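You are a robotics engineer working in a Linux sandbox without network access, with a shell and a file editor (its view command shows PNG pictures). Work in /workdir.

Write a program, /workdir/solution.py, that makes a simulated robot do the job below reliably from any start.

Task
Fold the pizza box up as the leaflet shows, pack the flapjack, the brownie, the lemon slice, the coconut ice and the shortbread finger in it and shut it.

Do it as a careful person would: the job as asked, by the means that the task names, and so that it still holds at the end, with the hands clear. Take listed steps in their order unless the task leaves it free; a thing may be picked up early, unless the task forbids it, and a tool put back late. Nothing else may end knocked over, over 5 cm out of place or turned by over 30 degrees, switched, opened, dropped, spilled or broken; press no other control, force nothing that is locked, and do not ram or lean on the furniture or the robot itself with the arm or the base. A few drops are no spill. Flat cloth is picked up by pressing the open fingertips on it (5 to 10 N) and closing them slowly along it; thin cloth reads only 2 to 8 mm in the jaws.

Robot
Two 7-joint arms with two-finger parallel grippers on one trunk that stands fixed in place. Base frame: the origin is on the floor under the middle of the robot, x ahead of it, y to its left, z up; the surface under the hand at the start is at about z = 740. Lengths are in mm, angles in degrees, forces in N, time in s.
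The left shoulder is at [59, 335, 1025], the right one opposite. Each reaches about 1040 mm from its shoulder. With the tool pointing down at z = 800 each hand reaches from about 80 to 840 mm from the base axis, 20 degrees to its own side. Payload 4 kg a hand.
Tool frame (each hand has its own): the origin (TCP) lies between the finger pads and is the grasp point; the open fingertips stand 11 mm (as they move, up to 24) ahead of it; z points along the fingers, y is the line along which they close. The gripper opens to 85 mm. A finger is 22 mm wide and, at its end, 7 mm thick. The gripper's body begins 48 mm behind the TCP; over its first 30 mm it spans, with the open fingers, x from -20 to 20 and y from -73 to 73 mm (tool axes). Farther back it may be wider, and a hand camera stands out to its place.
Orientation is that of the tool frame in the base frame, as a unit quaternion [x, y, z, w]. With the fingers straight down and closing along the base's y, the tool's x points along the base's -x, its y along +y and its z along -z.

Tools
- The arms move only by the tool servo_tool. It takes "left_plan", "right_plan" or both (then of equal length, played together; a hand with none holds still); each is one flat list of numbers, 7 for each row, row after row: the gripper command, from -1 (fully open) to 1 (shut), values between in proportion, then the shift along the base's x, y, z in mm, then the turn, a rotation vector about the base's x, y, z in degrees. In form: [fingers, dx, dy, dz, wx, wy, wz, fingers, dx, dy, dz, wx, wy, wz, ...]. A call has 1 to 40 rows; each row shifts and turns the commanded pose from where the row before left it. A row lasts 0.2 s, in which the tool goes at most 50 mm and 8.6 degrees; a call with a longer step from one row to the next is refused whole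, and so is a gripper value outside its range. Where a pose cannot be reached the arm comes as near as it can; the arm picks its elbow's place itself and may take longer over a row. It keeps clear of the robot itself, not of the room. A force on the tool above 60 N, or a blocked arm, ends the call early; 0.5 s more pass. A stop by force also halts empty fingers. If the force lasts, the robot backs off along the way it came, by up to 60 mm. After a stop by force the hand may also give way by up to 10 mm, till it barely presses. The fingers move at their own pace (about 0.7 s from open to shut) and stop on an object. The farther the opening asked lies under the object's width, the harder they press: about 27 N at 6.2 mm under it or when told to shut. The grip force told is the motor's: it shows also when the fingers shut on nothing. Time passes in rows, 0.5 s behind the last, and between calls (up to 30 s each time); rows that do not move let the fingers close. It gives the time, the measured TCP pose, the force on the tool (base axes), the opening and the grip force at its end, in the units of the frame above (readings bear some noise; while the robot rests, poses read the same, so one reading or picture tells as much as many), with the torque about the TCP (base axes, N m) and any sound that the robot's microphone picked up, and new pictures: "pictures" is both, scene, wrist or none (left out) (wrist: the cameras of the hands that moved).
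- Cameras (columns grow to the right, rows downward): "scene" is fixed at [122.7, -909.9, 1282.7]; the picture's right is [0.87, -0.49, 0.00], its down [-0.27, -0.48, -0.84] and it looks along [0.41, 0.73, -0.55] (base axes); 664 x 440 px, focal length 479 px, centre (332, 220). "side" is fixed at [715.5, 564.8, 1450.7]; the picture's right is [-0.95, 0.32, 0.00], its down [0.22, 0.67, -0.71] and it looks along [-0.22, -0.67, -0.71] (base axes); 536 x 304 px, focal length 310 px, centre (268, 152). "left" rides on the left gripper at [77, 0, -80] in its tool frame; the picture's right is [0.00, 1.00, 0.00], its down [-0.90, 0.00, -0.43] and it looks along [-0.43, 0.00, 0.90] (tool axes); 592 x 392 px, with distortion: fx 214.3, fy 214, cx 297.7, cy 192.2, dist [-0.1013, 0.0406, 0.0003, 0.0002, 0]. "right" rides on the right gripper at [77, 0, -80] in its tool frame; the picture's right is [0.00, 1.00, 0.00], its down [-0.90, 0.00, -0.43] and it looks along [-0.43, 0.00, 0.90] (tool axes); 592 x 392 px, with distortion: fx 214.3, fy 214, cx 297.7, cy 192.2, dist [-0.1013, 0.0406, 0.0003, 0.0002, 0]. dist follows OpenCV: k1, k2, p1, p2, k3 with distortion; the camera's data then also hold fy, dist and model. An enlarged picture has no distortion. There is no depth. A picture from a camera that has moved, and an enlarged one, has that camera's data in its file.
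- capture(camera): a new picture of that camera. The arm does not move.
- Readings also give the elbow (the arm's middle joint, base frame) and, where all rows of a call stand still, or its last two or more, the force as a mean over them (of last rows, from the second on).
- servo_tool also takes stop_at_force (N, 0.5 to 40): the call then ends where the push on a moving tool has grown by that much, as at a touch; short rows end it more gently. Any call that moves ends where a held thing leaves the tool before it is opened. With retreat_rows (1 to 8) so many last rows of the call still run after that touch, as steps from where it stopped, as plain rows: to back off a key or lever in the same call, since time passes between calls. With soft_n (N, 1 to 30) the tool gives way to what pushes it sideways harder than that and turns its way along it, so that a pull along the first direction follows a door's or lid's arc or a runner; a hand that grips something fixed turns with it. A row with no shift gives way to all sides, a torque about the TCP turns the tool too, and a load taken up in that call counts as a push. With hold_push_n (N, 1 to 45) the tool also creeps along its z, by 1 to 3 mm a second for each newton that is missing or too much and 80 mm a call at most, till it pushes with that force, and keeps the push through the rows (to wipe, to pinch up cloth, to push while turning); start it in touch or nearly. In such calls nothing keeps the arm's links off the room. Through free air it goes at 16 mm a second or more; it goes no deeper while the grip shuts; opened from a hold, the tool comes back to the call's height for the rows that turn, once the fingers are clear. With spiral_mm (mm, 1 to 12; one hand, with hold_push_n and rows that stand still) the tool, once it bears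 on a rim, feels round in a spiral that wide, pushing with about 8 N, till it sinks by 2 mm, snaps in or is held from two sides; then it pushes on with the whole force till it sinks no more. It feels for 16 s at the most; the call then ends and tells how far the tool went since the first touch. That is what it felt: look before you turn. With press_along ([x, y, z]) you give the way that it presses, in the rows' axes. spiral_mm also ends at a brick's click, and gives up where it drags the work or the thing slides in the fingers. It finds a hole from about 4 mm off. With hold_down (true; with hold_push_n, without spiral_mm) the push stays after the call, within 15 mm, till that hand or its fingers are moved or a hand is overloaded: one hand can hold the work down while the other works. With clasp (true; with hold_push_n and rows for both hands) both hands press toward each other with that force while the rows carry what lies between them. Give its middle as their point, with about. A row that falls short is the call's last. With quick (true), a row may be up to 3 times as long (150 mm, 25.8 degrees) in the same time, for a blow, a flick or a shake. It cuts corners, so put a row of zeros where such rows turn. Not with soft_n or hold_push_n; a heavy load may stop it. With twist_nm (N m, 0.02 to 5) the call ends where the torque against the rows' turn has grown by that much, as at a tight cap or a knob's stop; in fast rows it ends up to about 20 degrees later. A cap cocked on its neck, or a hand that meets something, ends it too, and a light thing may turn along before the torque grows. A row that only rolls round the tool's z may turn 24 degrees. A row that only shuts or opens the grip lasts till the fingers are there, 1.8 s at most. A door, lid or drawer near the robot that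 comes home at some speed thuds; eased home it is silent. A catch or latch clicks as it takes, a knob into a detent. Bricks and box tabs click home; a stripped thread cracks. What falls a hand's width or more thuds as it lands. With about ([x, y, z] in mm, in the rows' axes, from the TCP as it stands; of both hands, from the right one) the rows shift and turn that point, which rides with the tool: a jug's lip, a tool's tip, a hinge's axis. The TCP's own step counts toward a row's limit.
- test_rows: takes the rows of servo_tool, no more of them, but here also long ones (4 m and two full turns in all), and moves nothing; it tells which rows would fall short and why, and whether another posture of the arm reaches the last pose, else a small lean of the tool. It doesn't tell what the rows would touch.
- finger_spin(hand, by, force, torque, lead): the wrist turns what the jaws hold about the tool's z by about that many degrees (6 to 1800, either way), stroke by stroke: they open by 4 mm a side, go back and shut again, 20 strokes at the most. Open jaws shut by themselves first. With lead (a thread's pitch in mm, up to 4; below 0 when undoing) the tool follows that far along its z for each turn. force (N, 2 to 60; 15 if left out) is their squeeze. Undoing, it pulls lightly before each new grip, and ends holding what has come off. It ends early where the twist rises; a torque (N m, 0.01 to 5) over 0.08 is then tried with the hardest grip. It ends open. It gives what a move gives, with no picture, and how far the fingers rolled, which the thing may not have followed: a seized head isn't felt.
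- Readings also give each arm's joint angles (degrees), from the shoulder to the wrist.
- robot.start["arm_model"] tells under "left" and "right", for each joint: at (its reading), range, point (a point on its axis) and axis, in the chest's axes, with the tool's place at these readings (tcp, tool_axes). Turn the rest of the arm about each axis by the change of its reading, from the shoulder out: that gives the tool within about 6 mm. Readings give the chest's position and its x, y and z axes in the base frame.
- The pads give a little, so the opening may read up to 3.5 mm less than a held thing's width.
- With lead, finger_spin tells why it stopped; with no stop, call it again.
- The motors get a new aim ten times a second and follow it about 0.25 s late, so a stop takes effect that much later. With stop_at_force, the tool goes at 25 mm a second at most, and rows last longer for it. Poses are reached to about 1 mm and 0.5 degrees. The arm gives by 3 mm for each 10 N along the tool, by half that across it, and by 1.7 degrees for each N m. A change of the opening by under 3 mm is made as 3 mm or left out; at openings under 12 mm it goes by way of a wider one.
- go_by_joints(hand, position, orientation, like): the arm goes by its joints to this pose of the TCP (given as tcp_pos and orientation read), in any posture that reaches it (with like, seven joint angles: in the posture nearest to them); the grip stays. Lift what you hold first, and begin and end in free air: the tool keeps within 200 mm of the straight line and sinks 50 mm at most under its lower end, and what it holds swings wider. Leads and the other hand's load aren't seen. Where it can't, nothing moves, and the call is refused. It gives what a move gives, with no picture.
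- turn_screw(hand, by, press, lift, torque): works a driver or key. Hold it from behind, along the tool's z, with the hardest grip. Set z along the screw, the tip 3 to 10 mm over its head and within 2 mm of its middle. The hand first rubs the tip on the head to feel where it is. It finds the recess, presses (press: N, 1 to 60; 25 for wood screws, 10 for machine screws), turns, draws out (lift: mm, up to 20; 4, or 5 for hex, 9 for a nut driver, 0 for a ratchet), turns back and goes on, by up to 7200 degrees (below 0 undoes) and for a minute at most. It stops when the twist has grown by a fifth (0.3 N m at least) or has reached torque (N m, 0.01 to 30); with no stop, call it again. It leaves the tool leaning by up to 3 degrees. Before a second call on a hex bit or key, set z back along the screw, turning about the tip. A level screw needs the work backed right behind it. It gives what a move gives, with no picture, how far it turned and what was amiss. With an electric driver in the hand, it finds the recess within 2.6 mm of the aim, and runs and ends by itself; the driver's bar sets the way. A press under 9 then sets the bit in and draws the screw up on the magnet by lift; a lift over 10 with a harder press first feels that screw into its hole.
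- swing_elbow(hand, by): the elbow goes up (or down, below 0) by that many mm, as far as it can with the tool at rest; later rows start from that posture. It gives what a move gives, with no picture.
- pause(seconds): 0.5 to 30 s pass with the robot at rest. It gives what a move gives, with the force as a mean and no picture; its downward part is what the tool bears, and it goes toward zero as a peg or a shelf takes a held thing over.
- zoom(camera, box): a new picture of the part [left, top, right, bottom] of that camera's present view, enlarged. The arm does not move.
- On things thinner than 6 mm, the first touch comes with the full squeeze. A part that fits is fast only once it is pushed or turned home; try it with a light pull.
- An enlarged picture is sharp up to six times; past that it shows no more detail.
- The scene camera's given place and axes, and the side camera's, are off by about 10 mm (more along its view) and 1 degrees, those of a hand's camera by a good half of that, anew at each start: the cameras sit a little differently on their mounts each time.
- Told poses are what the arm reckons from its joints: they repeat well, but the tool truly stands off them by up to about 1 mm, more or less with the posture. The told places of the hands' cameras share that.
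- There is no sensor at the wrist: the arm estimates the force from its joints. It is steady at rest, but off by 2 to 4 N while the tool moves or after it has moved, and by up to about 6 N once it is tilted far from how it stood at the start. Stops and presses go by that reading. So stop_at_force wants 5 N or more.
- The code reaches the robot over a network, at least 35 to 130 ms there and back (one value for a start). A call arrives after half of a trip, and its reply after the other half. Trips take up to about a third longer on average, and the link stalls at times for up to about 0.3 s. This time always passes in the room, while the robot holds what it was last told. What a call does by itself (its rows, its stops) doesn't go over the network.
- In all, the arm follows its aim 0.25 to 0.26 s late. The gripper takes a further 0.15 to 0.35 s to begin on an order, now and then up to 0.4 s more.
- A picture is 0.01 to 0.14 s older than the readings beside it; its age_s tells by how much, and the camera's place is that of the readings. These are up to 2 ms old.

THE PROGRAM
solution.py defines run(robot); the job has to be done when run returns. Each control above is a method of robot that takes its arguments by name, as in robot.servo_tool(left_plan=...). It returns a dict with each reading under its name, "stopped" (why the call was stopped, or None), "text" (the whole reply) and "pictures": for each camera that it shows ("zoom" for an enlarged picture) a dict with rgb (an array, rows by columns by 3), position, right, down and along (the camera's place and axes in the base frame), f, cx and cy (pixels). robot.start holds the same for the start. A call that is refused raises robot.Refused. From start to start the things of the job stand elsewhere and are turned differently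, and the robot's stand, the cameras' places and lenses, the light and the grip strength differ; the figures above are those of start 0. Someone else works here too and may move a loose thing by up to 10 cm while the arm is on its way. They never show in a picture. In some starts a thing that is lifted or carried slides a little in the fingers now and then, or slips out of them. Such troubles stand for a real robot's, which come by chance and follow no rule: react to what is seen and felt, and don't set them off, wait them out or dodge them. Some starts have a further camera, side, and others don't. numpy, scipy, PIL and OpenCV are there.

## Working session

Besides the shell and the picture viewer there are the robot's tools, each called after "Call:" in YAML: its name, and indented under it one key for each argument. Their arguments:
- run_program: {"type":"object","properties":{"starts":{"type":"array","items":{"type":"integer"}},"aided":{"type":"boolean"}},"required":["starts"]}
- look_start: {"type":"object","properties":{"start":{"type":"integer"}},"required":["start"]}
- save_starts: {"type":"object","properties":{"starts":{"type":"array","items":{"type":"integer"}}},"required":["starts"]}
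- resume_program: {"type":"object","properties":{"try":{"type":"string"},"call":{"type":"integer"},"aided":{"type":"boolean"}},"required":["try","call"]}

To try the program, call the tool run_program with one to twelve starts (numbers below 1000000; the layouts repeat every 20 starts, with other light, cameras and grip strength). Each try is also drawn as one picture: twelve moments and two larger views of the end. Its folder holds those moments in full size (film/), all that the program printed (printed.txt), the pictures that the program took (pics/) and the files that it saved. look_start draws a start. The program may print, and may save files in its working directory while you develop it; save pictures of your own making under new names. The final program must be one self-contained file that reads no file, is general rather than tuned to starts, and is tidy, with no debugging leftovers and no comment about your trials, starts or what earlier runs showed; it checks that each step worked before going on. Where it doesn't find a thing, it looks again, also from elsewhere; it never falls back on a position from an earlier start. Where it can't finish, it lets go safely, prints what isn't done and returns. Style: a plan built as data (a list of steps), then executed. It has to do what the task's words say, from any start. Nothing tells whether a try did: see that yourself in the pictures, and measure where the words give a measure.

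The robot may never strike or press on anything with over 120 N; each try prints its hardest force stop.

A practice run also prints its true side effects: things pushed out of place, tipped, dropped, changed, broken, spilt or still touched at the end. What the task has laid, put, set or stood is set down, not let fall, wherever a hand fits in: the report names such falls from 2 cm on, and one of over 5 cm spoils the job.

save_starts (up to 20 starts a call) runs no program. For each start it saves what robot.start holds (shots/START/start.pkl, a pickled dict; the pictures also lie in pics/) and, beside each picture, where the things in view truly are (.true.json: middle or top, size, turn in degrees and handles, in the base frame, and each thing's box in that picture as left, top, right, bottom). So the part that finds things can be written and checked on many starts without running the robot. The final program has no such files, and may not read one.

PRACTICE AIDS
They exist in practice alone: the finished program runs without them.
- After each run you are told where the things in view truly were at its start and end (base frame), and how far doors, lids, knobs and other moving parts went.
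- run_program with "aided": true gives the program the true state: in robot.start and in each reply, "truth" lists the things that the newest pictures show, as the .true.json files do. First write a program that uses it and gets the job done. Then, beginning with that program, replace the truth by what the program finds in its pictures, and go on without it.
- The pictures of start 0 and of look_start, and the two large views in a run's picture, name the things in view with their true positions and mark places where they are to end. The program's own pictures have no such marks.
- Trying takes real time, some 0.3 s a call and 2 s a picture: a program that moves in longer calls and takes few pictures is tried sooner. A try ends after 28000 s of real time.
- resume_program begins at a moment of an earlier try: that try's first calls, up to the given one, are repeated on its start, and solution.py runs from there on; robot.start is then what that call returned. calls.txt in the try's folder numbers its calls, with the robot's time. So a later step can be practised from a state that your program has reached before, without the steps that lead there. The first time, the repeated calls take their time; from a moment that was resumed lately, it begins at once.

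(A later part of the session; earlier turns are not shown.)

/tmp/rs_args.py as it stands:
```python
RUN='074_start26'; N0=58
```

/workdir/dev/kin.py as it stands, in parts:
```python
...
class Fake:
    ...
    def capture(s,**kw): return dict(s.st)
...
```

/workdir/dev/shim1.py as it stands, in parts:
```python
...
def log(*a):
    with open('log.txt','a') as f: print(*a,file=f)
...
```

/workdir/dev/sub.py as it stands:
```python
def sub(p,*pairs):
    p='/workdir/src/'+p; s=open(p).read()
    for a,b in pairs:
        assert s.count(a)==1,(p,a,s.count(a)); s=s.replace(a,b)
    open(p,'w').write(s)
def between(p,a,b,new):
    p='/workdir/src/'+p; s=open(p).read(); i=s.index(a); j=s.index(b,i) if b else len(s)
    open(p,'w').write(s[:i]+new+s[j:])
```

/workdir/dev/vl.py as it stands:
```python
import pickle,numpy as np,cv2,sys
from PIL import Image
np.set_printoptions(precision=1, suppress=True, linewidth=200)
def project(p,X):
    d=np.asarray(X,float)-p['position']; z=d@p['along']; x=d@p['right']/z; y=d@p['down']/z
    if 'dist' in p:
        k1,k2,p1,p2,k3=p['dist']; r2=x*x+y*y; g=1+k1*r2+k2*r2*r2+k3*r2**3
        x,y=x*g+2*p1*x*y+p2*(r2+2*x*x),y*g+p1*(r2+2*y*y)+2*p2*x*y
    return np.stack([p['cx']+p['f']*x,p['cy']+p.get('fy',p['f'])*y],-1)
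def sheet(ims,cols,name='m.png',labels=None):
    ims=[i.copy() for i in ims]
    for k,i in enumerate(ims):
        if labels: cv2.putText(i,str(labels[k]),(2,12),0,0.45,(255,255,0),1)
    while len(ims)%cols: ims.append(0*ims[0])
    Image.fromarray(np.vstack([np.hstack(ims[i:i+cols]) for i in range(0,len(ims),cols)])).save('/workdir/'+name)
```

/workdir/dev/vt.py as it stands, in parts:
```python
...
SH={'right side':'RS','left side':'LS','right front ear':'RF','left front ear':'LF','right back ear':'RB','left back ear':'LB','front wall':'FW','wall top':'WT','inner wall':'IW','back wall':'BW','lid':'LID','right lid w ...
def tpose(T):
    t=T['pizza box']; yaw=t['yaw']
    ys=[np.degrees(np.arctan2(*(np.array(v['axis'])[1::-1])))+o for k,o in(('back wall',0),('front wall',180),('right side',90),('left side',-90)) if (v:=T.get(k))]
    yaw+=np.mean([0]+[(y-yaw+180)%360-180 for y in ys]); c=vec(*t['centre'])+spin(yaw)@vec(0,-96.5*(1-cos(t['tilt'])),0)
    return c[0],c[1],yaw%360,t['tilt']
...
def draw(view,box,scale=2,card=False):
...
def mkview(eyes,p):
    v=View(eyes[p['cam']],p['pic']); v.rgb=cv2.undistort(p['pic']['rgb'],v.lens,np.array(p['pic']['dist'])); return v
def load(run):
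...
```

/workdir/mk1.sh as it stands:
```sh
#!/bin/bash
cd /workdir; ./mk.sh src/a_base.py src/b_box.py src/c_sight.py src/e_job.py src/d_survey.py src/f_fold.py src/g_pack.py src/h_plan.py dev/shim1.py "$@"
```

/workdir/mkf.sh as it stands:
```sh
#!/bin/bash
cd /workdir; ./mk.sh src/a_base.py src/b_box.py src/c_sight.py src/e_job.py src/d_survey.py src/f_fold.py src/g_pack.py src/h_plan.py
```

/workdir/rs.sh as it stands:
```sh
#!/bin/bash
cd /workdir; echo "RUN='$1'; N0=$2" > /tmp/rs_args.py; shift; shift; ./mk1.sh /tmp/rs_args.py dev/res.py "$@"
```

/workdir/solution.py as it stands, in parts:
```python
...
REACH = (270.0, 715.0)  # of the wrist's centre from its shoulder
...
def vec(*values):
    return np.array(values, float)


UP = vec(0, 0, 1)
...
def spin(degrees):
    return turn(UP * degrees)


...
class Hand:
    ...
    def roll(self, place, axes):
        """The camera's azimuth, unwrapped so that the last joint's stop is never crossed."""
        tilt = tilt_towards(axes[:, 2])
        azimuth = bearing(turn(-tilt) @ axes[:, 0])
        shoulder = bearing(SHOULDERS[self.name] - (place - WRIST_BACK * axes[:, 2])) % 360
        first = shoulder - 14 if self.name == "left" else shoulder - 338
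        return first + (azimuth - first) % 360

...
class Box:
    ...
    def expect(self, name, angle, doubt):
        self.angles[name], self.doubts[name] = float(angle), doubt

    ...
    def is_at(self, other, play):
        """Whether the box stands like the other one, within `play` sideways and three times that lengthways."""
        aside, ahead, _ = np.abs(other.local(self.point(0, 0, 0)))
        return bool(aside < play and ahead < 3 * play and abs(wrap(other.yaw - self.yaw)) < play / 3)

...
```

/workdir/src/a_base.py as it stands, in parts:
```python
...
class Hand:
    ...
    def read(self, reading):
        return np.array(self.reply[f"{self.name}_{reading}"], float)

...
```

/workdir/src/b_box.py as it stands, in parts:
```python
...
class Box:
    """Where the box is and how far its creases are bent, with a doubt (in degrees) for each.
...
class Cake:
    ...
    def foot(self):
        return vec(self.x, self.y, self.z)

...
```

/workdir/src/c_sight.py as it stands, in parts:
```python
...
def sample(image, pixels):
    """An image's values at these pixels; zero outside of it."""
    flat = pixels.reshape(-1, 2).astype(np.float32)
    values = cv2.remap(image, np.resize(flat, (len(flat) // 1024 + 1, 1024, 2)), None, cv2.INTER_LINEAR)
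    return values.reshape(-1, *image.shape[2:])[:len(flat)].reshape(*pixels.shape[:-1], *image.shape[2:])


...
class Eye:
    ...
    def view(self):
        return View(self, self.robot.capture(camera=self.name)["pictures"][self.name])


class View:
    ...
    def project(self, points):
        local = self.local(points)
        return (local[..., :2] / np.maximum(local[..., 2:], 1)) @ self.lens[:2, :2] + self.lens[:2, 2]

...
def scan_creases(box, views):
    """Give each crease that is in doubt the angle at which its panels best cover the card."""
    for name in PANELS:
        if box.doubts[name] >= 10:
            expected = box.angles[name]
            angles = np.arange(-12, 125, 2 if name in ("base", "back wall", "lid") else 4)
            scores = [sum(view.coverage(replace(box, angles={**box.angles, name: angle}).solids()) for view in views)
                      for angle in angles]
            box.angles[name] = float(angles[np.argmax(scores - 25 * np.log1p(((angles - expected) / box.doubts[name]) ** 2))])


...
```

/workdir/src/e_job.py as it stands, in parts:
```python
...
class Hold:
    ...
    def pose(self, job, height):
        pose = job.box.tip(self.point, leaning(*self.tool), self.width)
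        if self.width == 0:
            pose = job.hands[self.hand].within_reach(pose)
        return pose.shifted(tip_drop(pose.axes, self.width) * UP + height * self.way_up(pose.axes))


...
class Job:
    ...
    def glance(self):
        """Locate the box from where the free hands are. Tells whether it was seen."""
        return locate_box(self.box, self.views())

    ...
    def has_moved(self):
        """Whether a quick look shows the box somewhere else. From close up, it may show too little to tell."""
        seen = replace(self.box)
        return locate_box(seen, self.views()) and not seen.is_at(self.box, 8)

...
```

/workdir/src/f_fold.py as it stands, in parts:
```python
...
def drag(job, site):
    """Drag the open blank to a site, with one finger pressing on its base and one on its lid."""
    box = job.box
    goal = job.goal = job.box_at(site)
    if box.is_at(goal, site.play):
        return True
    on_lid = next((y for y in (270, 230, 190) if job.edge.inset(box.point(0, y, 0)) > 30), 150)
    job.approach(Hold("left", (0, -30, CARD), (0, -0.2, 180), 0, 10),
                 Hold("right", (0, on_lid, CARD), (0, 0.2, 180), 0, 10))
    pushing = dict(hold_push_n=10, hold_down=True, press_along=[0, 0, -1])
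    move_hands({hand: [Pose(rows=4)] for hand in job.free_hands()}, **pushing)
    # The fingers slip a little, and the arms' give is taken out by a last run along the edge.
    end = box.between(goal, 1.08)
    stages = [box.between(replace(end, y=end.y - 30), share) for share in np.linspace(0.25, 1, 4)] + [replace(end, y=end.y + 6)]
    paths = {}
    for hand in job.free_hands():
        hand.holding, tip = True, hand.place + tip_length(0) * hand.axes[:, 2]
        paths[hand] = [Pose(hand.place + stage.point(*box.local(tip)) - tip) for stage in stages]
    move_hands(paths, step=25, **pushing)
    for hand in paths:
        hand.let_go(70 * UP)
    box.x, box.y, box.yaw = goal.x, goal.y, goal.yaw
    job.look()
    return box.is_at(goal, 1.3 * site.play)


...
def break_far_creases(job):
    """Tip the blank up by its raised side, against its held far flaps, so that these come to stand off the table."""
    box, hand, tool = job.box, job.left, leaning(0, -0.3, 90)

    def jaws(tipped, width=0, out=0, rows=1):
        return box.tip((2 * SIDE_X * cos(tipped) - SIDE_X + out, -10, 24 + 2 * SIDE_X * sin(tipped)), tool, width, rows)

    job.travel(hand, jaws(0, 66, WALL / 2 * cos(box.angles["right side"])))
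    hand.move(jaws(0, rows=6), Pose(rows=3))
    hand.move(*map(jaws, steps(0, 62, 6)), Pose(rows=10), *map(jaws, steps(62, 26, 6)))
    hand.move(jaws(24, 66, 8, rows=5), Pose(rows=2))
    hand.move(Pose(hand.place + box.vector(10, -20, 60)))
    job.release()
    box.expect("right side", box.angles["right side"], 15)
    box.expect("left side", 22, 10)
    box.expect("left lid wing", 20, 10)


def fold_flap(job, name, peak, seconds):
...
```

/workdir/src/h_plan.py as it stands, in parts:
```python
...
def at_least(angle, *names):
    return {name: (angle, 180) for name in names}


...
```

```bash
cd /workdir && cat src/g_pack.py src/h_plan.py dev/shim1.py dev/res.py mk.sh
```

```text
# ---------------------------------------------------------------------------------------------
# Packing
# ---------------------------------------------------------------------------------------------

GIVES = (3, 3.8)  # how much narrower than a cake the jaws are told to go: enough to carry it, too little to spoil it
CARRY = 60  # how high over the base a cake is carried
PLAY = 14  # how much wider than a cake the jaws come down over it


def grasp_pose(cake, azimuth, lean, width, height=0.0):
    """Jaws round a cake with the camera towards `azimuth` and the wrist leaning away from it."""
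    ahead = spin(azimuth)[:, 0]
    axes = tool_axes(lean * np.cross(ahead, UP), azimuth)
    tip = vec(cake.x, cake.y, cake.z + 2.5 + 11 * sin(lean) + height) + 7 * sin(lean) * ahead
    return Pose(tip - tip_length(width) * axes[:, 2], axes, width)


def choose_grasp(job, cake, lean, across_length):
    """The camera's azimuth and the width of the best grasp: in reach, with room for the fingers."""
    others = [cv2.convexHull(other.corners()[:, :2].astype(np.float32))
              for other in job.cakes.values() if other.name != cake.name]
    choices = []
    for quarter in range(4):
        azimuth, width = cake.yaw + 90 * quarter, cake.size[1 - quarter % 2]
        pose = grasp_pose(cake, azimuth, lean, width)
        fingers = [vec(cake.x, cake.y, 0) + spin(azimuth) @ (x, side * (width / 2 + y), 0)
                   for x in (-11, 0, 11) for y in (0, PLAY / 2 + 7) for side in (-1, 1)]
        room = min([10, job.box.gap(fingers) + 10 * (job.box.gap([(cake.x, cake.y)]) < 0)] +
                   [-cv2.pointPolygonTest(hull, (x, y), True) for hull in others for x, y, _ in fingers])
        reach = np.linalg.norm(pose.place - WRIST_BACK * pose.axes[:, 2] - SHOULDERS["left"])
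        strain = abs(reach - np.clip(reach, REACH[0] + 15, REACH[1])) + 0.02 * abs(job.left.roll(pose.place, pose.axes) - 290)
        misfit = abs(width - cake.size[0 if across_length else 1])
        if width + PLAY <= 85:
            choices.append((strain + 8 * max(3 - room, 0) - 0.2 * room + min(3 * misfit, 25), azimuth, width))
    return min(choices)[1:]


def is_gripping(hand):
    """Whether a cake is in the jaws. Its push is small and the reading noisy, so a low one is taken again."""
    for _ in range(4):
        if hand.read("grasp_force") >= 0.4:
            return True
        hand.move(Pose())
    return False


def reach_cake(job, name, lean, across_length):
    """Bring the open jaws down round a cake, looking on the way whether it is still there. Returns the grasp."""
    hand = job.left
    for attempt in range(6):
        cake = job.cakes[name]
        azimuth, width = choose_grasp(job, cake, lean, across_length)
        job.travel(hand, replace(grasp_pose(cake, azimuth, lean, width, 75), width=width + PLAY), over_lid=False)
        if spot_cake(job, name):
            azimuth += job.cakes[name].yaw - cake.yaw
            cake = job.cakes[name]
            down = replace(grasp_pose(cake, azimuth, lean, width), width=width + PLAY)
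            hand.move(down.shifted(28 * UP).slow(3))
            if spot_cake(job, name, play=5):
                hand.move(down.slow(3))
                return azimuth, width
        if job.cakes[name] is cake or attempt == 3:
            count_cakes(job)
    raise Failed(f"the {name} does not stay in its place")


def take(hand, width):
    """Close the jaws gently on a cake of this width, and a little farther if they don't feel it."""
    for give in GIVES:
        hand.grip(width - give, rows=5)
        if is_gripping(hand):
            return True
        hand.grip(width + 8)
    return False


def carry(job, over_slot):
    """Take the gripped cake over its slot and lower it. Tells whether it stayed in the jaws."""
    hand = job.left
    for _ in range(3):
        hand.travel(over_slot(CARRY), over_slot(CARRY).place[2] - TABLE)
        job.glance()
        if np.linalg.norm(over_slot(CARRY).place - hand.place) < 8:
            break
    for path in ([over_slot(CARRY), over_slot(26).slow(2)], [over_slot(16), over_slot(0.7).slow(3)]):
        if not is_gripping(hand):
            return False
        hand.move(*path)
    return True


def is_in_slot(box, cake, slot):
    """Whether a cake leaves room for the others, and for the lid's wings and flap."""
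    corners = np.array([box.local(corner)[:2] for corner in cake.corners()])
    return bool(np.linalg.norm(corners.mean(axis=0) - slot) < 12 and np.all(np.abs(corners - (0, 5)) < (80, 83)))


def pack(job, name, slot, azimuth, lean, across_length=False):
    """Carry a cake to its slot in the box and set it down there."""
    hand, box = job.left, job.box
    grasp, width = reach_cake(job, name, lean, across_length)
    cake = job.cakes[name]

    def in_slot():
        x, y, z = box.point(*slot, CARD)
        return replace(cake, x=x, y=y, z=z, yaw=cake.yaw + box.yaw + azimuth - grasp)

    def over_slot(height):
        return replace(grasp_pose(in_slot(), box.yaw + azimuth, lean, width, height), width=hand.width)

    arrived = take(hand, width) and carry(job, over_slot)
    hand.grip(width + 8)
    hand.move(Pose(vec(*hand.place[:2], TABLE + 105), rows=2))
    if arrived:
        job.cakes[name] = in_slot()
    if not (arrived and spot_cake(job, name)):
        count_cakes(job)
    if arrived and is_in_slot(box, job.cakes[name], slot):
        job.packed.add(name)
    return name in job.packed


# ---------------------------------------------------------------------------------------------
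# The plan
# ---------------------------------------------------------------------------------------------

@dataclass(frozen=True)
class Step:
    """An action done under a hold. It has worked if it doesn't say otherwise and the creases in
    `angles` are then seen within their bounds."""
    name: str
    action: Callable
    arguments: tuple = ()
    hold: Hold = None
    angles: dict = field(default_factory=dict)
    tries: int = 3


def at_least(angle, *names):
    return {name: (angle, 180) for name in names}


SIDE_OUT = Site(105, -290, least_x=343, play=4)
FRONT_OUT = Site(48, -285, spread=0.55)
TO_PACK = Site(100, -200, least_x=435, room=45, play=10)
TO_SHUT = Site(120, -120, least_x=455, play=14, yaw=165)

PLAN = [
    Step("find the blank", find_blank, tries=1),
    Step("measure the cameras and the table's edge", calibrate),
    Step("find the cakes", count_cakes),
    Step("bring the blank to the edge", drag, (SIDE_OUT,), tries=6),
    Step("raise the right side", fold_flap, ("right side", 100, 0.5), BY_RIGHT, at_least(35, "right side")),
    Step("break the far creases", break_far_creases, (), ON_FAR_CORNER, at_least(12, "left side", "left lid wing")),
    Step("set the right side upright", fold_flap, ("right side", 150, 10), BY_RIGHT, at_least(81, "right side")),
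    Step("raise the left side", fold_flap, ("left side", 100, 0.5), BY_LEFT, at_least(35, "left side")),
    Step("set the left side upright", fold_flap, ("left side", 150, 10), BY_LEFT, at_least(81, "left side")),
    Step("fold the back ears in", fold_ears, ("back", 143, 3), BY_LEFT,
         at_least(65, "left back ear", "right back ear")),
    Step("fold the front ears in", fold_ears, ("front", 143, 3), BY_RIGHT,
         at_least(70, "left front ear", "right front ear")),
    Step("bring the front panels over the edge", drag, (FRONT_OUT,), tries=6),
    Step("raise the front wall", raise_front_wall, (), BY_RIGHT, at_least(25, "front wall")),
    Step("roll the inner wall down and lock it", roll_inner_wall, (), BY_RIGHT, at_least(80, "front wall"), tries=4),
    Step("bring the lid's wing over the edge", slide, (FRONT_OUT,)),
    Step("press the back ears home", fold_ears, ("back", 160, 6), BY_LEFT,
         at_least(85, "left back ear", "right back ear")),
    Step("raise the back wall", raise_back_wall, (), BY_LEFT, at_least(12, "back wall")),
    Step("fold the left wing", fold_flap, ("left lid wing", 110, 1), ON_LID, at_least(42, "left lid wing")),
    Step("fold the right wing", fold_flap, ("right lid wing", 110, 1), ON_LID, at_least(42, "right lid wing")),
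    Step("raise the lid's flap", fold_flap, ("lid flap", 100, 0.5), ON_LID, at_least(35, "lid flap")),
    Step("fold the lid's flap over", fold_flap, ("lid flap", 174, 10), ON_LID, at_least(92, "lid flap")),
    Step("slide the box back onto the table", slide, (TO_PACK,)),
    Step("pack the flapjack", pack, ("flapjack", (-36, 42), 90, 20), tries=5),
    Step("pack the brownie", pack, ("brownie", (36, 54), 90, 20), tries=5),
    Step("pack the lemon slice", pack, ("lemon slice", (-36, -34), 90, 10), tries=5),
    Step("pack the coconut ice", pack, ("coconut ice", (36, -52), 90, 10, True), tries=5),
    Step("pack the shortbread finger", pack, ("shortbread finger", (36, -1), 180, 15), tries=5),
    Step("bring the box between the hands", slide, (TO_SHUT,)),
    Step("shut the lid", shut_lid, (), ON_FRONT_WALL, {"back wall": (80, 100), "lid": (82, 100)}),
]


def perform(job, step, placing=None):
    """Do a step. If the box has left the site where the step `placing` put it, put it back first."""
    reason = "it did not come out right"
    for _ in range(step.tries):
        try:
            job.take_hold(step.hold)
            if placing and not job.box.is_at(job.goal, placing.arguments[0].play + 12):
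                perform(job, placing)
                job.take_hold(step.hold)
            worked = step.action(job, *step.arguments) is not False
            if step.angles:
                job.look()
        except Failed as trouble:
            worked, reason = False, str(trouble)
            job.withdraw()
            job.box.doubts.update(dict.fromkeys(step.angles, 30))
            job.look()
        if worked and all(low <= job.box.angles[name] <= high for name, (low, high) in step.angles.items()):
            return
    raise Failed(reason)


def run(robot):
    job, placing = Job(robot), None
    for index, step in enumerate(PLAN):
        places = step.action in (drag, slide)
        try:
            perform(job, step, None if places else placing)
        except (Failed, robot.Refused) as trouble:
            print(f"Could not {step.name}: {trouble}.")
            print("Not done:", "; ".join(later.name for later in PLAN[index:]))
            job.withdraw()
            return
        placing = step if places else placing
    print("The box is folded, packed and shut.")


# ---- logging shim (the program does not use the truth)
import pickle, time
np.set_printoptions(precision=1, suppress=True, linewidth=200)
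SH={'right side':'RS','left side':'LS','right front ear':'RF','left front ear':'LF','right back ear':'RB','left back ear':'LB','front wall':'FW','wall top':'WT','inner wall':'IW','back wall':'BW','lid':'LID','right lid wing':'RW','left lid wing':'LW','lid flap':'FL','base':'B'}
def log(*a):
    with open('log.txt','a') as f: print(*a,file=f)
def tt(r): return {t['name'].replace('pizza box ',''):t for t in r.get('truth',[])}
def tpose(T):
    t=T['pizza box']; yaw=t['yaw']
    ys=[np.degrees(np.arctan2(*(np.array(v['axis'])[1::-1])))+o for k,o in(('back wall',0),('front wall',180),('right side',90),('left side',-90)) if (v:=T.get(k))]
    yaw+=np.mean([0]+[(y-yaw+180)%360-180 for y in ys]); c=vec(*t['centre'])+spin(yaw)@vec(0,-96.5*(1-cos(t['tilt'])),0)
    return c[0],c[1],yaw%360,t['tilt']
class Spy:
    def __init__(s,r): s.r=r; s.n=N0; s.T={}; s.new={}; s.start=r.start; s.Refused=r.Refused; s.step=''; s.T.update(tt(r.start)); s.pics=[]; s.t=0; s.states={}; s.job=None
    def __getattr__(s,k):
        f=getattr(s.r,k)
        def g(**kw):
            try: r=f(**kw)
            except s.Refused as e: log(f'   [{s.n}] REFUSED',k,str(e)[:200]); raise
            s.n+=1; s.T.update(tt(r)); s.t=r.get('time_s',s.t)
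            if k!='capture': s.new={}
            else: s.new.update(tt(r))
            if r['stopped'] and ('held thing' not in r['stopped'] or s.step.startswith('pack')): log(f'   [{s.n}] stop:',r['stopped'][:90])
            if k=='servo_tool' and s.step.startswith('pack') and 'left_plan' in kw and VERBOSE[0]: log(f"   [{s.n}] cmd {(1-kw['left_plan'][-7])*42.5:.1f} w {r['left_width']} f {r['left_grasp_force']} z {r['left_tcp_pos'][2]} F {r['left_ft_force']}")
            if 'left_joint angles' in r and 'right_joint angles' in r and k!='capture' and (G:=gap(r['left_joint angles'],r['right_joint angles'])[0])[0]<(400 if VERBOSE[0]==2 else 150): log(f'   [{s.n}] gap {G[0]:.0f} links {G[1:]} j3 {r["left_joint angles"][2]} {r["right_joint angles"][2]}')
            for l in r['text'].split('\n'):
                if 'heard' in l or 'short' in l: log(f'   [{s.n}]',l.replace('out of reach, approached as far as the arm can','')[:150])
            if k=='servo_tool' and s.step.startswith('roll') and r['left_grasp_force']>15: log(f"   [{s.n}] pinch w {r['left_width']} f {r['left_grasp_force']}")
            if k=='servo_tool' and s.step.startswith('pack') and 'left_plan' in kw and len(kw['left_plan'])==42 and not any(kw['left_plan'][1:7]): log(f"   [{s.n}] grip w {r['left_width']} f {r['left_grasp_force']}")
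            if k=='go_by_joints' and not s.step.startswith(('find the blank','shut')): log(f'   [{s.n}] ELBOW',kw['hand'],r[kw['hand']+'_joint angles'])
            if k=='servo_tool' and 'hold_push_n' in kw and len(H:=[h for h in('left','right') if h+'_plan' in kw])==1 and (fz:=r[H[0]+'_ft_force'][2])<0.6*kw['hold_push_n']: log(f'   [{s.n}] WEAK press {fz} of',kw['hold_push_n'])
            if k=='capture':
                p=dict(r['pictures'][kw['camera']]); p['rgb']=cv2.imencode('.png',p['rgb'])[1]
                s.pics.append(dict(n=s.n,step=s.step,cam=kw['camera'],pic=p,truth=dict(s.T),box=s.job.box and pickle.loads(pickle.dumps(s.job.box.__dict__))))
            return r
        return g
import pickle,numpy as np
from scipy.spatial.transform import Rotation as Rt
AM={'left': {'at': [-9.54, 26.31, -36.81, 86.09, 16.11, 73.0, 150.83], 'range': [[-175.0, 175.0], [-126.0, 126.0], [-175.0, 175.0], [2.0, 145.0], [-175.0, 175.0], [-117.0, 117.0], [-175.0, 175.0]], 'point': [[60.0, 330.0, -128.4], [59.1, 335.3, 0.0], [150.0, 357.0, 188.6], [239.4, 366.9, 378.9], [411.0, 264.2, 319.5], [499.3, 214.7, 288.5], [499.1, 214.6, 121.0]], 'axis': [[0.0, 0.0, -1.0], [-0.1658, 0.9862, 0.0], [0.4371, 0.0735, 0.8964], [0.3969, 0.8786, -0.2656], [0.835, -0.4658, -0.2929], [0.4871, 0.8734, -0.0003], [-0.0006, 0.0, -1.0]], 'slides': [False, False, False, False, False, False, False], 'tcp': [499.0, 214.6, -21.0], 'tool_axes': [[-1.0, -0.0004, 0.0006], [-0.0004, 1.0, 0.0], [-0.0006, 0.0, -1.0]]}, 'right': {'at': [-27.88, 30.64, -65.49, 82.69, 27.8, 84.17, 142.76], 'range': [[-175.0, 175.0], [-126.0, 126.0], [-175.0, 175.0], [2.0, 145.0], [-175.0, 175.0], [-117.0, 117.0], [-175.0, 175.0]], 'point': [[60.0, -330.0, -128.4], [57.5, -334.8, 0.0], [149.3, -390.5, 181.0], [240.9, -436.0, 365.0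], [402.9, -305.9, 347.0], [486.7, -242.0, 336.4], [486.8, -241.8, 169.0]], 'axis': [[0.0, 0.0, 1.0], [0.4677, 0.8839, 0.0], [-0.4505, 0.2384, -0.8604], [-0.4979, 0.7328, 0.4637], [-0.7924, -0.6018, 0.1002], [-0.6049, 0.7963, -0.0004], [-0.0014, -0.0005, 1.0]], 'slides': [False, False, False, False, False, False, False], 'tcp': [487.0, -241.7, 26.9], 'tool_axes': [[-1.0, 0.0004, -0.0014], [0.0004, 1.0, 0.0005], [0.0014, 0.0005, -1.0]]}}
def fk(side,q):
    m=AM[side]; R=np.eye(3); t=np.zeros(3); P=[]
    for a,p,q0,qi in zip(m['axis'],m['point'],m['at'],q):
        p=np.array(p,float); P.append(R@p+t+(0,0,1024.8)); Ri=Rt.from_rotvec(np.array(a)*(qi-q0),degrees=True).as_matrix()
        t=t+R@(p-Ri@p); R=R@Ri
    return np.array(P+[R@np.array(m['tcp'])+t+(0,0,1024.8)]),R@np.array(m['tool_axes']).T
def gap(ql,qr):
    A,_=fk('left',ql); B,_=fk('right',qr); ts=np.linspace(0,1,12)[:,None]; best=[]
    for i in range(1,7):
        for j in range(1,7):
            a=A[i]+ts*(A[i+1]-A[i]); b=B[j]+ts*(B[j+1]-B[j]); best.append((np.linalg.norm(a[:,None]-b,axis=2).min().round(),i,j))
    return sorted(best)[:3]
SPY=[None]; N0=0; VERBOSE=[0]
_lb=locate_box; _fb=fit_box; LAST=[0]
def fit_box(*a,**k):
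    LAST[0]=r=_fb(*a,**k); return r
def locate_box(box,views):
    old=vec(box.x,box.y,box.yaw); oa=dict(box.angles); od=dict(box.doubts); ok=_lb(box,views); T=SPY[0].new
    ch=[f"{SH[k]}={box.angles[k]:.0f}"+(f"({T[k]['now']:.0f})" if k in T else '') for k in SH if od[k]>=10 or abs(box.angles[k]-oa[k])>6]
    new=vec(box.x,box.y,box.yaw); err=new-tpose(T)[:3] if 'pizza box' in T else np.zeros(3); err[2]=wrap(err[2])
    bad=np.abs(err*(1,1,3)).max()>2.5
    if ch or np.abs(new-old).max()>2 or not ok or bad or LAST[0][1]<0.85: log(f'   [{SPY[0].n}] {"box" if ok else "LOST"} {box.x:.0f},{box.y:.0f}/{box.yaw:.1f} d={(new-old).round()} q={LAST[0][0]:.0f}/{LAST[0][1]:.2f}',f'ERR={err}' if bad else '',*ch)
    return ok
_fc=fit_cake
def fit_cake(cake,views,span,swing):
    c,m=_fc(cake,views,span,swing); T=SPY[0].T
    if swing<90: log(f'   [{SPY[0].n}] {c.name[:4]} misfit {m:.2f} d={vec(c.x-cake.x,c.y-cake.y,c.yaw-cake.yaw)}',f"err={vec(c.x,c.y)-T[c.name]['centre'][:2]}" if c.name in T else '')
    return c,m
_fcs=find_cakes
def find_cakes(views,edge,known):
    C=_fcs(views,edge,known); T=SPY[0].T
    log(f'   [{SPY[0].n}] cakes',*[f"{n[:2]} {c.x:.0f},{c.y:.0f} m{_fc(c,[v for v in views if v.shows(c.foot()+15*UP,35)] or views,0,0)[1]:.1f}"+(f" e{np.hypot(*(vec(c.x,c.y)-T[n]['centre'][:2])):.0f}" if n in T else '') for n,c in C.items()]); return C
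_perform=perform; _run=run
def perform(job,step,placing=None):
    s=job.robot; s.job=job; s.step=step.name; log(f'{step.name} @{s.n} j3',*[int(h.read('joint angles')[2]) for h in job.hands.values()])
    s.states[s.n]=pickle.loads(pickle.dumps(dict(step=step.name,goal=job.goal and job.goal.__dict__,box=job.box and job.box.__dict__,edge=job.edge and (job.edge.x,job.edge.slope),packed=job.packed,cakes={k:c.__dict__ for k,c in job.cakes.items()},
        hold=next((k for k,v in globals().items() if v is job.hold and isinstance(v,Hold)),None),eyes={e.name:(e.mount,e.table) for e in job.eyes.values()},
        hands={h.name:(h.place,h.axes,h.width,h.holding) for h in job.hands.values()})))
    _perform(job,step,placing)
    if step.action is calibrate: log('   mounts',*[e.mount for e in job.eyes.values()],f'edge {job.edge.x:.0f} {job.edge.slope:.4f} box {job.box.x:.0f},{job.box.y:.0f}/{job.box.yaw:.1f} q={LAST[0][0]:.0f}/{LAST[0][1]:.2f}',vec(job.box.x,job.box.y,job.box.yaw)-tpose(s.T)[:3] if 'pizza box' in s.T else '')
def has_moved(job):
    seen=replace(job.box); ok=_lb(seen,job.views()); d=vec(seen.x-job.box.x,seen.y-job.box.y,seen.yaw-job.box.yaw)
    if not ok or np.abs(d*(1,1,3)).max()>3: log(f'   [{SPY[0].n}] CLOSE look {ok} d={d} q={LAST[0][0]:.0f}/{LAST[0][1]:.2f}')
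    return ok and not seen.is_at(job.box,8)
Job.has_moved=has_moved
_wd=Job.withdraw
def withdraw(job):
    import sys; log('   WITHDRAW',sys.exc_info()[1]); _wd(job)
Job.withdraw=withdraw
_mh=move_hands
def move_hands(paths,**kw):
    want={h:[p for p in path if p.place is not None] for h,path in paths.items()}
    r=_mh(paths,**kw)
    for h,path in want.items():
        ds=[np.linalg.norm(p.place-WRIST_BACK*p.axes[:,2]-SHOULDERS[h.name]) for p in path if p.axes is not None]
        if ds and (min(ds)<245 or max(ds)>735): log(f'   [{SPY[0].n}] reach {h.name} {min(ds):.0f}..{max(ds):.0f}')
        e=np.linalg.norm(h.read('tcp_pos')-h.place); ea=np.linalg.norm(turn_between(Rotation.from_quat(h.read('orientation')).as_matrix(),h.axes))
        if (e>6 or ea>4) and not h.holding: log(f'   [{SPY[0].n}] off {h.name} {e:.0f}/{ea:.0f}',h.read('joint angles').round(),h.read('ft_force'))
    return r
def run(robot):
    SPY[0]=s=Spy(robot); t0=time.time()
    try: _run(s)
    finally:
        log('end',s.n,s.t,'real',round(time.time()-t0)); pickle.dump(dict(pics=s.pics,states=s.states),open('data.pkl','wb'))


def restore(robot):
    S=pickle.load(open(f'/workdir/runs/{RUN}/data.pkl','rb'))['states']; K=max(k for k in S if k<=N0); st=S[K]
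    job=Job(robot); job.box=Box(**st['box']); job.edge=Edge(*st['edge']); job.cakes={k:Cake(**c) for k,c in st['cakes'].items()}
    job.packed=st.get('packed',{k for k,c in job.cakes.items() if c.z>741})
    job.goal=Box(**(st.get('goal') or st['box']))
    job.hold=globals()[st['hold']] if st['hold'] else None
    for h in job.hands.values():
        job.eyes[h].mount,job.eyes[h].table=st['eyes'][h.name]; h.holding=st['hands'][h.name][3]
        if K==N0: h.place,h.axes,h.width,h.holding=st['hands'][h.name]
    robot.job=job
    return job,st['step']
def _run(robot):
    job,name=restore(robot)
    if 'experiment' in globals(): return experiment(job)
    names=[s.name for s in PLAN]
    for step in PLAN[names.index(name):]:
        prev=[s for s in PLAN[:PLAN.index(step)+1] if s.action in (drag,slide)]
        try: perform(job,step,prev[-1] if prev and prev[-1] is not step else None)
        except (Failed,robot.Refused) as t: print('Could not',step.name,t); job.withdraw(); return
        if step.name==globals().get('STOP'): return
#!/bin/bash
cd /workdir; cat "$@" > solution.py; python3 -c "import ast;ast.parse(open('solution.py').read())"
```

```bash
cd /workdir && ls runs | tail -8 && cat runs/076_start20/log.txt | tail -40 && ls runs/076_start20 runs/076_start20/pics | tail -30
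```

```text
074_start28
075_start26
076_start14
076_start19
076_start20
076_start31
076_start36
076_start46
find the blank @0 j3 -59 -40
measure the cameras and the table's edge @4 j3 -52 -47
   mounts [-0.2  0.3 -0.4 -2.6  2.7 12.5] [  0.3   0.1  -0.5   0.1  -1.9 -11.1] edge 369 -0.0108 box 543,-258/143.8 q=883/0.98 
find the cakes @12 j3 -45 -21
   [20] cakes fl 648,250 m1.6 co 629,158 m1.2 br 487,185 m2.2 le 506,19 m1.8 sh 676,100 m1.7
bring the blank to the edge @20 j3 -49 -21
   [38] box 495,-284/167.2 d=[ 18.   6. -13.] q=475/0.98 
   [56] box 483,-288/177.0 d=[ 6.  2. -4.] q=517/0.97 
   [65] CLOSE look False d=[0. 0. 0.] q=92/0.61
   [74] box 482,-289/179.8 d=[ 5.  1. -1.] q=521/0.98 
raise the right side @74 j3 -36 -23
   [90] box 485,-287/179.5 d=[ 2.  0. -0.] q=222/1.00  RS=49
break the far creases @90 j3 -36 -37
   [116] box 486,-288/178.9 d=[ 3.  0. -0.] q=520/0.98  RS=49 LS=21 LW=11
   [120] box 487,-288/178.9 d=[0. 1. 0.] q=353/0.90  LW=18
   [129] off left 8/1 [ 35.  61. -51.  59.  41.  60.  14.] [ 9.1 -5.4 -5. ]
   [137] box 489,-288/178.4 d=[ 2.  0. -1.] q=525/0.98  RS=49 LS=21 LW=11
   [141] box 489,-287/178.4 d=[ 0.  0. -0.] q=365/0.91  LW=19
   [150] off left 8/1 [ 36.  61. -50.  58.  40.  60.  16.] [ 9.  -6.9 -5. ]
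   [158] box 490,-286/177.8 d=[ 1.  1. -1.] q=512/0.97  RS=49 LS=21 LW=9
   WITHDRAW it did not come out right
end 160 240.0 real 378
123_right.json
123_right.png
139_left.json
139_left.png
140_right.json
140_right.png
143_left.json
143_left.png
144_right.json
144_right.png
146_left.json
146_left.png
147_right.json
147_right.png
163_left.json
163_left.png
164_right.json
164_right.png
167_left.json
167_left.png
168_right.json
168_right.png
170_left.json
170_left.png
171_right.json
171_right.png
186_left.json
186_left.png
187_right.json
187_right.png
```

```bash
cd /workdir && cat > /tmp/x1.py <<'E'
def experiment(job):
    r=job.robot.capture(camera='right'); r=job.robot.capture(camera='left')
    T=job.robot.T
    log({SH[k]:round(T[k]['now'],1) for k in SH if k in T}, tpose(T))
E
./rs.sh 076_start20 116 /tmp/x1.py; cat dev/vt.py | head -50
```

```text
"""offline vision bench"""
import sys,pickle,time; sys.path.insert(0,'/workdir/dev')
from vl import sheet
exec(''.join(open(f'/workdir/src/{n}.py').read() for n in ('a_base','b_box','c_sight')))
np.set_printoptions(precision=1, suppress=True, linewidth=200)
SH={'right side':'RS','left side':'LS','right front ear':'RF','left front ear':'LF','right back ear':'RB','left back ear':'LB','front wall':'FW','wall top':'WT','inner wall':'IW','back wall':'BW','lid':'LID','right lid wing':'RW','left lid wing':'LW','lid flap':'FL','base':'B'}
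def tpose(T):
    t=T['pizza box']; yaw=t['yaw']
    ys=[np.degrees(np.arctan2(*(np.array(v['axis'])[1::-1])))+o for k,o in(('back wall',0),('front wall',180),('right side',90),('left side',-90)) if (v:=T.get(k))]
    yaw+=np.mean([0]+[(y-yaw+180)%360-180 for y in ys]); c=vec(*t['centre'])+spin(yaw)@vec(0,-96.5*(1-cos(t['tilt'])),0)
    return c[0],c[1],yaw%360,t['tilt']
def tbox(T):
    b=Box(*tpose(T)[:3])
    for k in SH:
        if k in T: b.angles[k]=T[k]['now']
    tilt=tpose(T)[3]
    if b.angles['back wall']>5: b.angles['base']=tilt; b.angles['back wall']-=tilt
    return b
class H:
    def __init__(s,n): s.name=n
def draw(view,box,scale=2,card=False):
    im=np.clip(np.exp(np.dstack([view.colour[...,2]+view.eye.table[2]+0*view.card]*3)),0,255).astype(np.uint8)
    if card: im=np.dstack([127+127*np.maximum(view.card,0),127+127*view.table,127+127*(view.card<0)*(-view.card-view.table)]).astype(np.uint8)
    elif hasattr(view,'rgb'): im=view.rgb
    im=cv2.resize(im,None,fx=scale,fy=scale,interpolation=cv2.INTER_CUBIC)
    if box:
        S=box.solids(); b,n=view.outline(S)
        for p in view.project(b@np.concatenate(S)): cv2.circle(im,tuple(int(16*((q+0.5)*scale-0.5)) for q in p),12,(0,0,255),-1,shift=4)
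    return im
def mkview(eyes,p):
    v=View(eyes[p['cam']],p['pic']); v.rgb=cv2.undistort(p['pic']['rgb'],v.lens,np.array(p['pic']['dist'])); return v
def load(run):
    D=pickle.load(open(f'/workdir/runs/{run}/data.pkl','rb'))
    for p in D['pics']:
        if p['pic']['rgb'].ndim<3: p['pic']['rgb']=cv2.imdecode(p['pic']['rgb'],1)
    eyes={n:Eye(None,H(n)) for n in ('left','right')}
    if D.get('states'):
        for n,(m,t) in D['states'][max(D['states'])]['eyes'].items(): eyes[n].mount,eyes[n].table=m,t
    return D,eyes
```

Call:
resume_program:
  try: "076_start20"
  call: 116
  aided: true

```text
start 20: the program ran to its end; ended at 170 s after 2 calls; force stops 0; side effects: none; picture: runs/077_start20/film.png
truly, at the start (base frame, mm): pizza box middle [543.0, -259.0, 741.0], turned 143.0 degrees; flapjack middle [649.0, 249.0, 749.0], turned 63.0 degrees; pizza box inside top [542.0, -260.0, 743.0], turned 143.0 degrees; brownie middle [488.0, 184.0, 750.0], turned 104.0 degrees; lemon slice middle [507.0, 18.0, 750.0], turned -170.0 degrees; coconut ice middle [630.0, 157.0, 750.0], turned -179.0 degrees; shortbread finger middle [676.0, 99.0, 748.0], turned 16.0 degrees; pizza box right side middle [450.0, -190.0, 741.0], turned to 0.0 degrees (shut 90.0, open 0.0); pizza box right front ear middle [523.0, -92.0, 741.0], turned to -0.0 degrees (shut 90.0, open 0.0); pizza box right back ear middle [379.0, -287.0, 741.0], turned to 0.0 degrees (shut 90.0, open 0.0); pizza box front wall middle [615.0, -162.0, 741.0], turned to -0.0 degrees (shut 90.0, open 0.0); pizza box wall top middle [632.0, -140.0, 741.0], turned to -0.0 degrees (shut 90.0, open 0.0); pizza box inner wall middle [648.0, -118.0, 741.0], turned to 0.0 degrees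 (shut 90.0, open 0.0); pizza box back wall middle [471.0, -356.0, 741.0], turned to -0.0 degrees (shut 90.0, open 0.0); pizza box left side middle [636.0, -328.0, 741.0], turned to -0.0 degrees (shut 90.0, open 0.0); pizza box right lid wing middle [315.0, -388.0, 741.0], turned to 0.0 degrees (shut 90.0, open 0.0)
truly, at the end (base frame, mm): pizza box middle [486.0, -289.0, 742.0], turned 179.0 degrees; flapjack middle [649.0, 249.0, 749.0], turned 63.0 degrees; pizza box inside top [486.0, -290.0, 743.0], turned 179.0 degrees; brownie middle [488.0, 184.0, 750.0], turned 104.0 degrees; lemon slice middle [507.0, 18.0, 750.0], turned -170.0 degrees; coconut ice middle [630.0, 157.0, 750.0], turned -179.0 degrees; shortbread finger middle [676.0, 99.0, 748.0], turned 16.0 degrees; pizza box right front ear middle [382.0, -164.0, 760.0], turned to -0.0 degrees (shut 90.0, open 0.0); pizza box wall top middle [490.0, -141.0, 742.0], turned to -0.0 degrees (shut 90.0, open 0.0); pizza box right back ear middle [376.0, -406.0, 760.0], turned to 0.1 degrees (shut 90.0, open 0.0); pizza box inner wall middle [490.0, -114.0, 742.0], turned to -0.0 degrees (shut 90.0, open 0.0); pizza box front wall middle [489.0, -168.0, 742.0], turned to 0.0 degrees (shut 90.0, open 0.0); pizza box back wall middle [483.0, -409.0, 742.0], turned to -0.0 degrees (shut 90.0, open 0.0); pizza box lid middle [480.0, -525.0, 741.0], turned to 0.0 degrees (shut 90.0, open 0.0); pizza box right lid wing middle [374.0, -526.0, 742.0], turned to 0.1 degrees (shut 90.0, open 0.0); pizza box left back ear middle [597.0, -412.0, 750.0], turned to 0.8 degrees (shut 90.0, open 0.0)
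truly, parts that move: pizza box right side turns from 90 (shut) to 0 (open) degrees: 0 at the start, 0 to 92.8 on the way, 49 at the end; pizza box right front ear turns from 90 (shut) to 0 (open) degrees: -0 at the start, -0 to -0 on the way, -0 at the end; pizza box right back ear turns from 90 (shut) to 0 (open) degrees: 0 at the start, 0 to 0.1 on the way, 0.1 at the end; pizza box front wall turns from 90 (shut) to 0 (open) degrees: -0 at the start, -0 to -0 on the way, 0 at the end; pizza box wall top turns from 90 (shut) to 0 (open) degrees: -0 at the start, -0 to -0 on the way, -0 at the end; pizza box inner wall turns from 90 (shut) to 0 (open) degrees: 0 at the start, 0 to 0 on the way, -0 at the end; pizza box back wall turns from 90 (shut) to 0 (open) degrees: -0 at the start, -0.2 to -0 on the way, -0 at the end; pizza box left side turns from 90 (shut) to 0 (open) degrees: -0 at the start, -0.1 to 26.2 on the way, 20.5 at the end
```

```bash
cd /workdir && cat runs/077_start20/log.txt; ls runs/077_start20
```

```text
{'RF': -0.0, 'RB': 0.1, 'LB': 0.8, 'FW': 0.0, 'WT': -0.0, 'IW': -0.0, 'BW': -0.0, 'LID': 0.0, 'RW': 0.1} (np.float64(486.0), np.float64(-289.0), np.float64(178.90282477454994), 0)
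end 118 0 real 1
calls.txt
data.pkl
film
film.png
log.txt
pics
printed.txt
solution.py
```

```bash
cd /workdir && cat > /tmp/v1.py <<'E'
exec(open('/workdir/dev/vt.py').read())
D,eyes=load('076_start20')
ims=[]
for i,p in enumerate(D['pics']):
    if p['n'] in (116,120) :
        v=mkview(eyes,p); b=Box(**D['pics'][i+1]['box'])
        print(p['n'],p['cam'],b.angles['left lid wing'])
        ims.append(draw(v,b,1.5))
from PIL import Image
Image.fromarray(np.vstack(ims)).save('/workdir/m.png')
E
python /tmp/v1.py
```

```text
116 right 10.590649075215962
120 right 17.84091612729763
```

View /workdir/m.png

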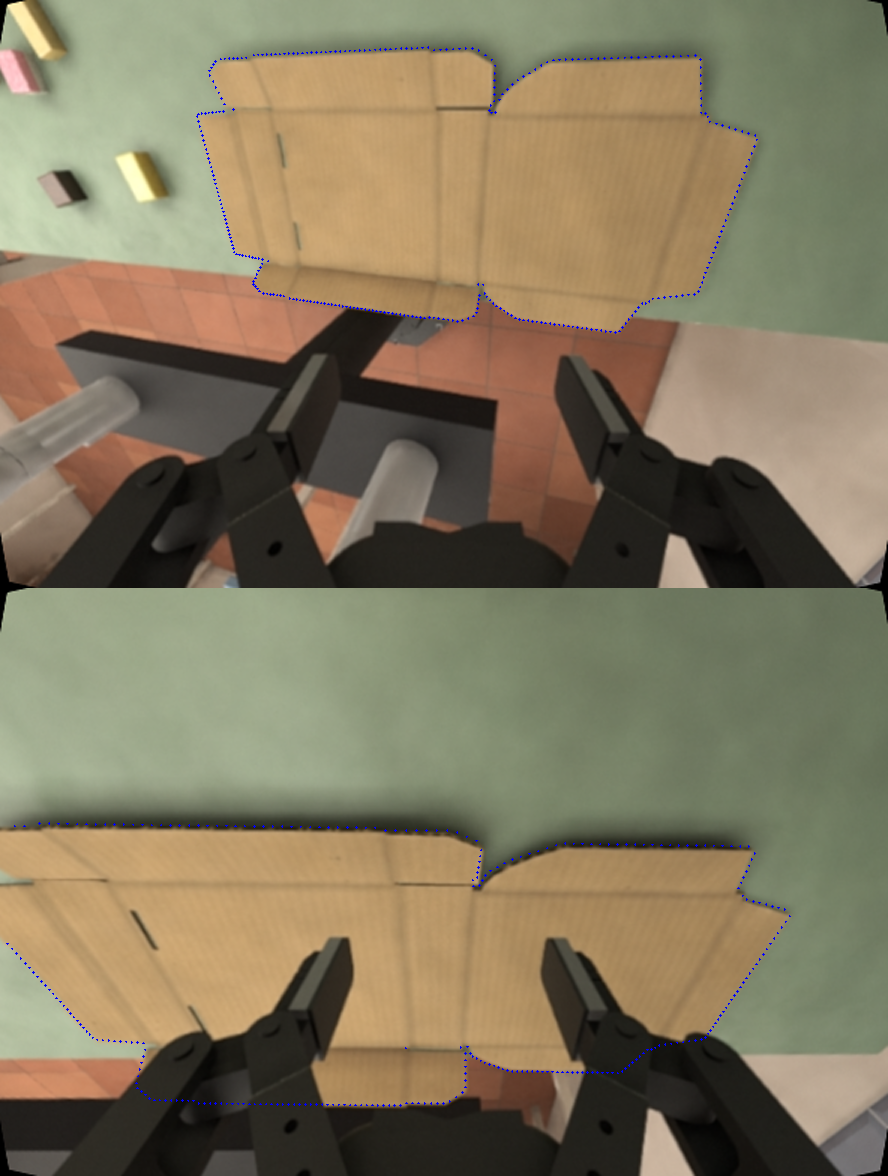

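```bash
cd /workdir && cat > /tmp/e.py <<'E'
import sys; sys.path.insert(0,'/workdir/dev')
from sub import sub
sub('src/f_fold.py',('''    box.expect("left lid wing", 20, 10)
''','''    box.expect("left lid wing", 20, 10)
    job.glance()  # such small bends show best from low down
'''),
('''    end = box.between(goal, 1.08)
    stages = [box.between(replace(end, y=end.y - 30), share) for share in np.linspace(0.25, 1, 4)] + [replace(end, y=end.y + 6)]
''','''    end = box.between(goal, 1.08)
    stages = [box.between(replace(end, y=end.y - 30), share) for share in np.linspace(0.25, 1, 4)]
    stages.append(replace(end, y=end.y + 6))
'''))
sub('src/h_plan.py',('at_least(12, "left side", "left lid wing")','at_least(9, "left side", "left lid wing")'))
sub('src/e_job.py',('seen.is_at(self.box, 8)','seen.is_at(self.box, 12)'))
sub('dev/shim1.py',('seen.is_at(job.box,8)','seen.is_at(job.box,12)'))
E
python /tmp/e.py; ./mkf.sh; awk 'length>120{print FILENAME": "FNR": "length": "$0}' src/*.py; python -m pyflakes solution.py 2>&1 | head
```

```text
src/b_box.py: 202: 121:         return np.all((np.abs((points - self.foot()) @ spin(self.yaw)) < vec(*self.size) / 2 + margin)[..., :2], axis=-1)
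src/c_sight.py: 63: 121:         self.lens = np.array([[picture["f"], 0, picture["cx"]], [0, picture.get("fy", picture["f"]), picture["cy"]], UP])
src/c_sight.py: 206: 126:             box.angles[name] = float(angles[np.argmax(scores - 25 * np.log1p(((angles - expected) / box.doubts[name]) ** 2))])
src/c_sight.py: 239: 122:             total += np.sign(inset) * sum(sample(top, view.project(points)).sum(axis=1) for view, top in zip(views, tops))
src/f_fold.py: 64: 128:     stages = [box.between(replace(end, y=end.y - 30), share) for share in np.linspace(0.25, 1, 4)] + [replace(end, y=end.y + 6)]
src/f_fold.py: 204: 121:     for name in ("front wall", "wall top", "inner wall", "left side", "right side", "left front ear", "right front ear"):
src/g_pack.py: 33: 126:         strain = abs(reach - np.clip(reach, REACH[0] + 15, REACH[1])) + 0.02 * abs(job.left.roll(pose.place, pose.axes) - 290)
python3.13: No module named pyflakesTraceback (most recent call last):
  File "/tmp/e.py", line 3, in <module>
    sub('src/f_fold.py',('''    box.expect("left lid wing", 20, 10)
    ~~~^^^^^^^^^^^^^^^^^^^^^^^^^^^^^^^^^^^^^^^^^^^^^^^^^^^^^^^^^^^^
    ''','''    box.expect("left lid wing", 20, 10)
    ^^^^^^^^^^^^^^^^^^^^^^^^^^^^^^^^^^^^^^^^^^^^^^
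    ...<6 lines>...
        stages.append(replace(end, y=end.y + 6))
        ^^^^^^^^^^^^^^^^^^^^^^^^^^^^^^^^^^^^^^^^
    '''))
    ^^^^^
  File "/workdir/dev/sub.py", line 2, in sub
    p='/workdir/src/'+p; s=open(p).read()
                           ~~~~^^^
FileNotFoundError: [Errno 2] No such file or directory: '/workdir/src/src/f_fold.py'
```

```bash
cd /workdir && cat dev/sub.py; cat > /tmp/e.py <<'E'
import sys; sys.path.insert(0,'/workdir/dev')
from sub import sub
sub('f_fold.py',('''    box.expect("left lid wing", 20, 10)
''','''    box.expect("left lid wing", 20, 10)
    job.glance()  # such small bends show best from low down
'''),
('''    stages = [box.between(replace(end, y=end.y - 30), share) for share in np.linspace(0.25, 1, 4)] + [replace(end, y=end.y + 6)]
''','''    stages = [box.between(replace(end, y=end.y - 30), share) for share in np.linspace(0.25, 1, 4)]
    stages.append(replace(end, y=end.y + 6))
'''),
('''    for name in ("front wall", "wall top", "inner wall", "left side", "right side", "left front ear", "right front ear"):
''','''    for name in ("front wall", "wall top", "inner wall",
                 "left side", "right side", "left front ear", "right front ear"):
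'''))
sub('h_plan.py',('at_least(12, "left side", "left lid wing")','at_least(9, "left side", "left lid wing")'))
sub('e_job.py',('seen.is_at(self.box, 8)','seen.is_at(self.box, 12)'))
sub('../dev/shim1.py',('seen.is_at(job.box,8)','seen.is_at(job.box,12)'))
sub('b_box.py',('''        return np.all((np.abs((points - self.foot()) @ spin(self.yaw)) < vec(*self.size) / 2 + margin)[..., :2], axis=-1)
''','''        offsets = np.abs((points - self.foot()) @ spin(self.yaw))
        return np.all((offsets < vec(*self.size) / 2 + margin)[..., :2], axis=-1)
'''))
sub('c_sight.py',('''        self.lens = np.array([[picture["f"], 0, picture["cx"]], [0, picture.get("fy", picture["f"]), picture["cy"]], UP])
''','''        self.lens = vec((picture["f"], 0, picture["cx"]), (0, picture.get("fy", picture["f"]), picture["cy"]), UP)
'''),
('''            expected = box.angles[name]
            angles = np.arange(-12, 125, 2 if name in ("base", "back wall", "lid") else 4)
''','''            angles = np.arange(-12, 125, 2 if name in ("base", "back wall", "lid") else 4)
            surprise = np.log1p(((angles - box.angles[name]) / box.doubts[name]) ** 2)
'''),
('''            box.angles[name] = float(angles[np.argmax(scores - 25 * np.log1p(((angles - expected) / box.doubts[name]) ** 2))])
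''','''            box.angles[name] = float(angles[np.argmax(scores - 25 * surprise)])
'''),
('''            total += np.sign(inset) * sum(sample(top, view.project(points)).sum(axis=1) for view, top in zip(views, tops))
''','''            for view, top in zip(views, tops):
                total += np.sign(inset) * sample(top, view.project(points)).sum(axis=1)
'''))
sub('g_pack.py',('''        strain = abs(reach - np.clip(reach, REACH[0] + 15, REACH[1])) + 0.02 * abs(job.left.roll(pose.place, pose.axes) - 290)
''','''        strain = abs(reach - np.clip(reach, REACH[0] + 15, REACH[1]))
        strain += 0.02 * abs(job.left.roll(pose.place, pose.axes) - 290)
'''))
E
python /tmp/e.py; ./mkf.sh; awk 'length>120{print FILENAME": "FNR": "length": "$0}' src/*.py
python - <<'E'
import ast,re
s=open('/workdir/solution.py').read(); t=ast.parse(s)
names=set()
for n in ast.walk(t):
    if isinstance(n,(ast.FunctionDef,ast.ClassDef)): names.add(n.name)
    elif isinstance(n,ast.Name) and isinstance(n.ctx,ast.Store): names.add(n.id)
    elif isinstance(n,ast.arg): names.add(n.arg)
print([n for n in names if len(re.findall(r'\b'+n+r'\b',s))<2])
E
./mk1.sh
```

```text
def sub(p,*pairs):
    p='/workdir/src/'+p; s=open(p).read()
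    for a,b in pairs:
        assert s.count(a)==1,(p,a,s.count(a)); s=s.replace(a,b)
    open(p,'w').write(s)
def between(p,a,b,new):
    p='/workdir/src/'+p; s=open(p).read(); i=s.index(a); j=s.index(b,i) if b else len(s)
    open(p,'w').write(s[:i]+new+s[j:])
[]
```

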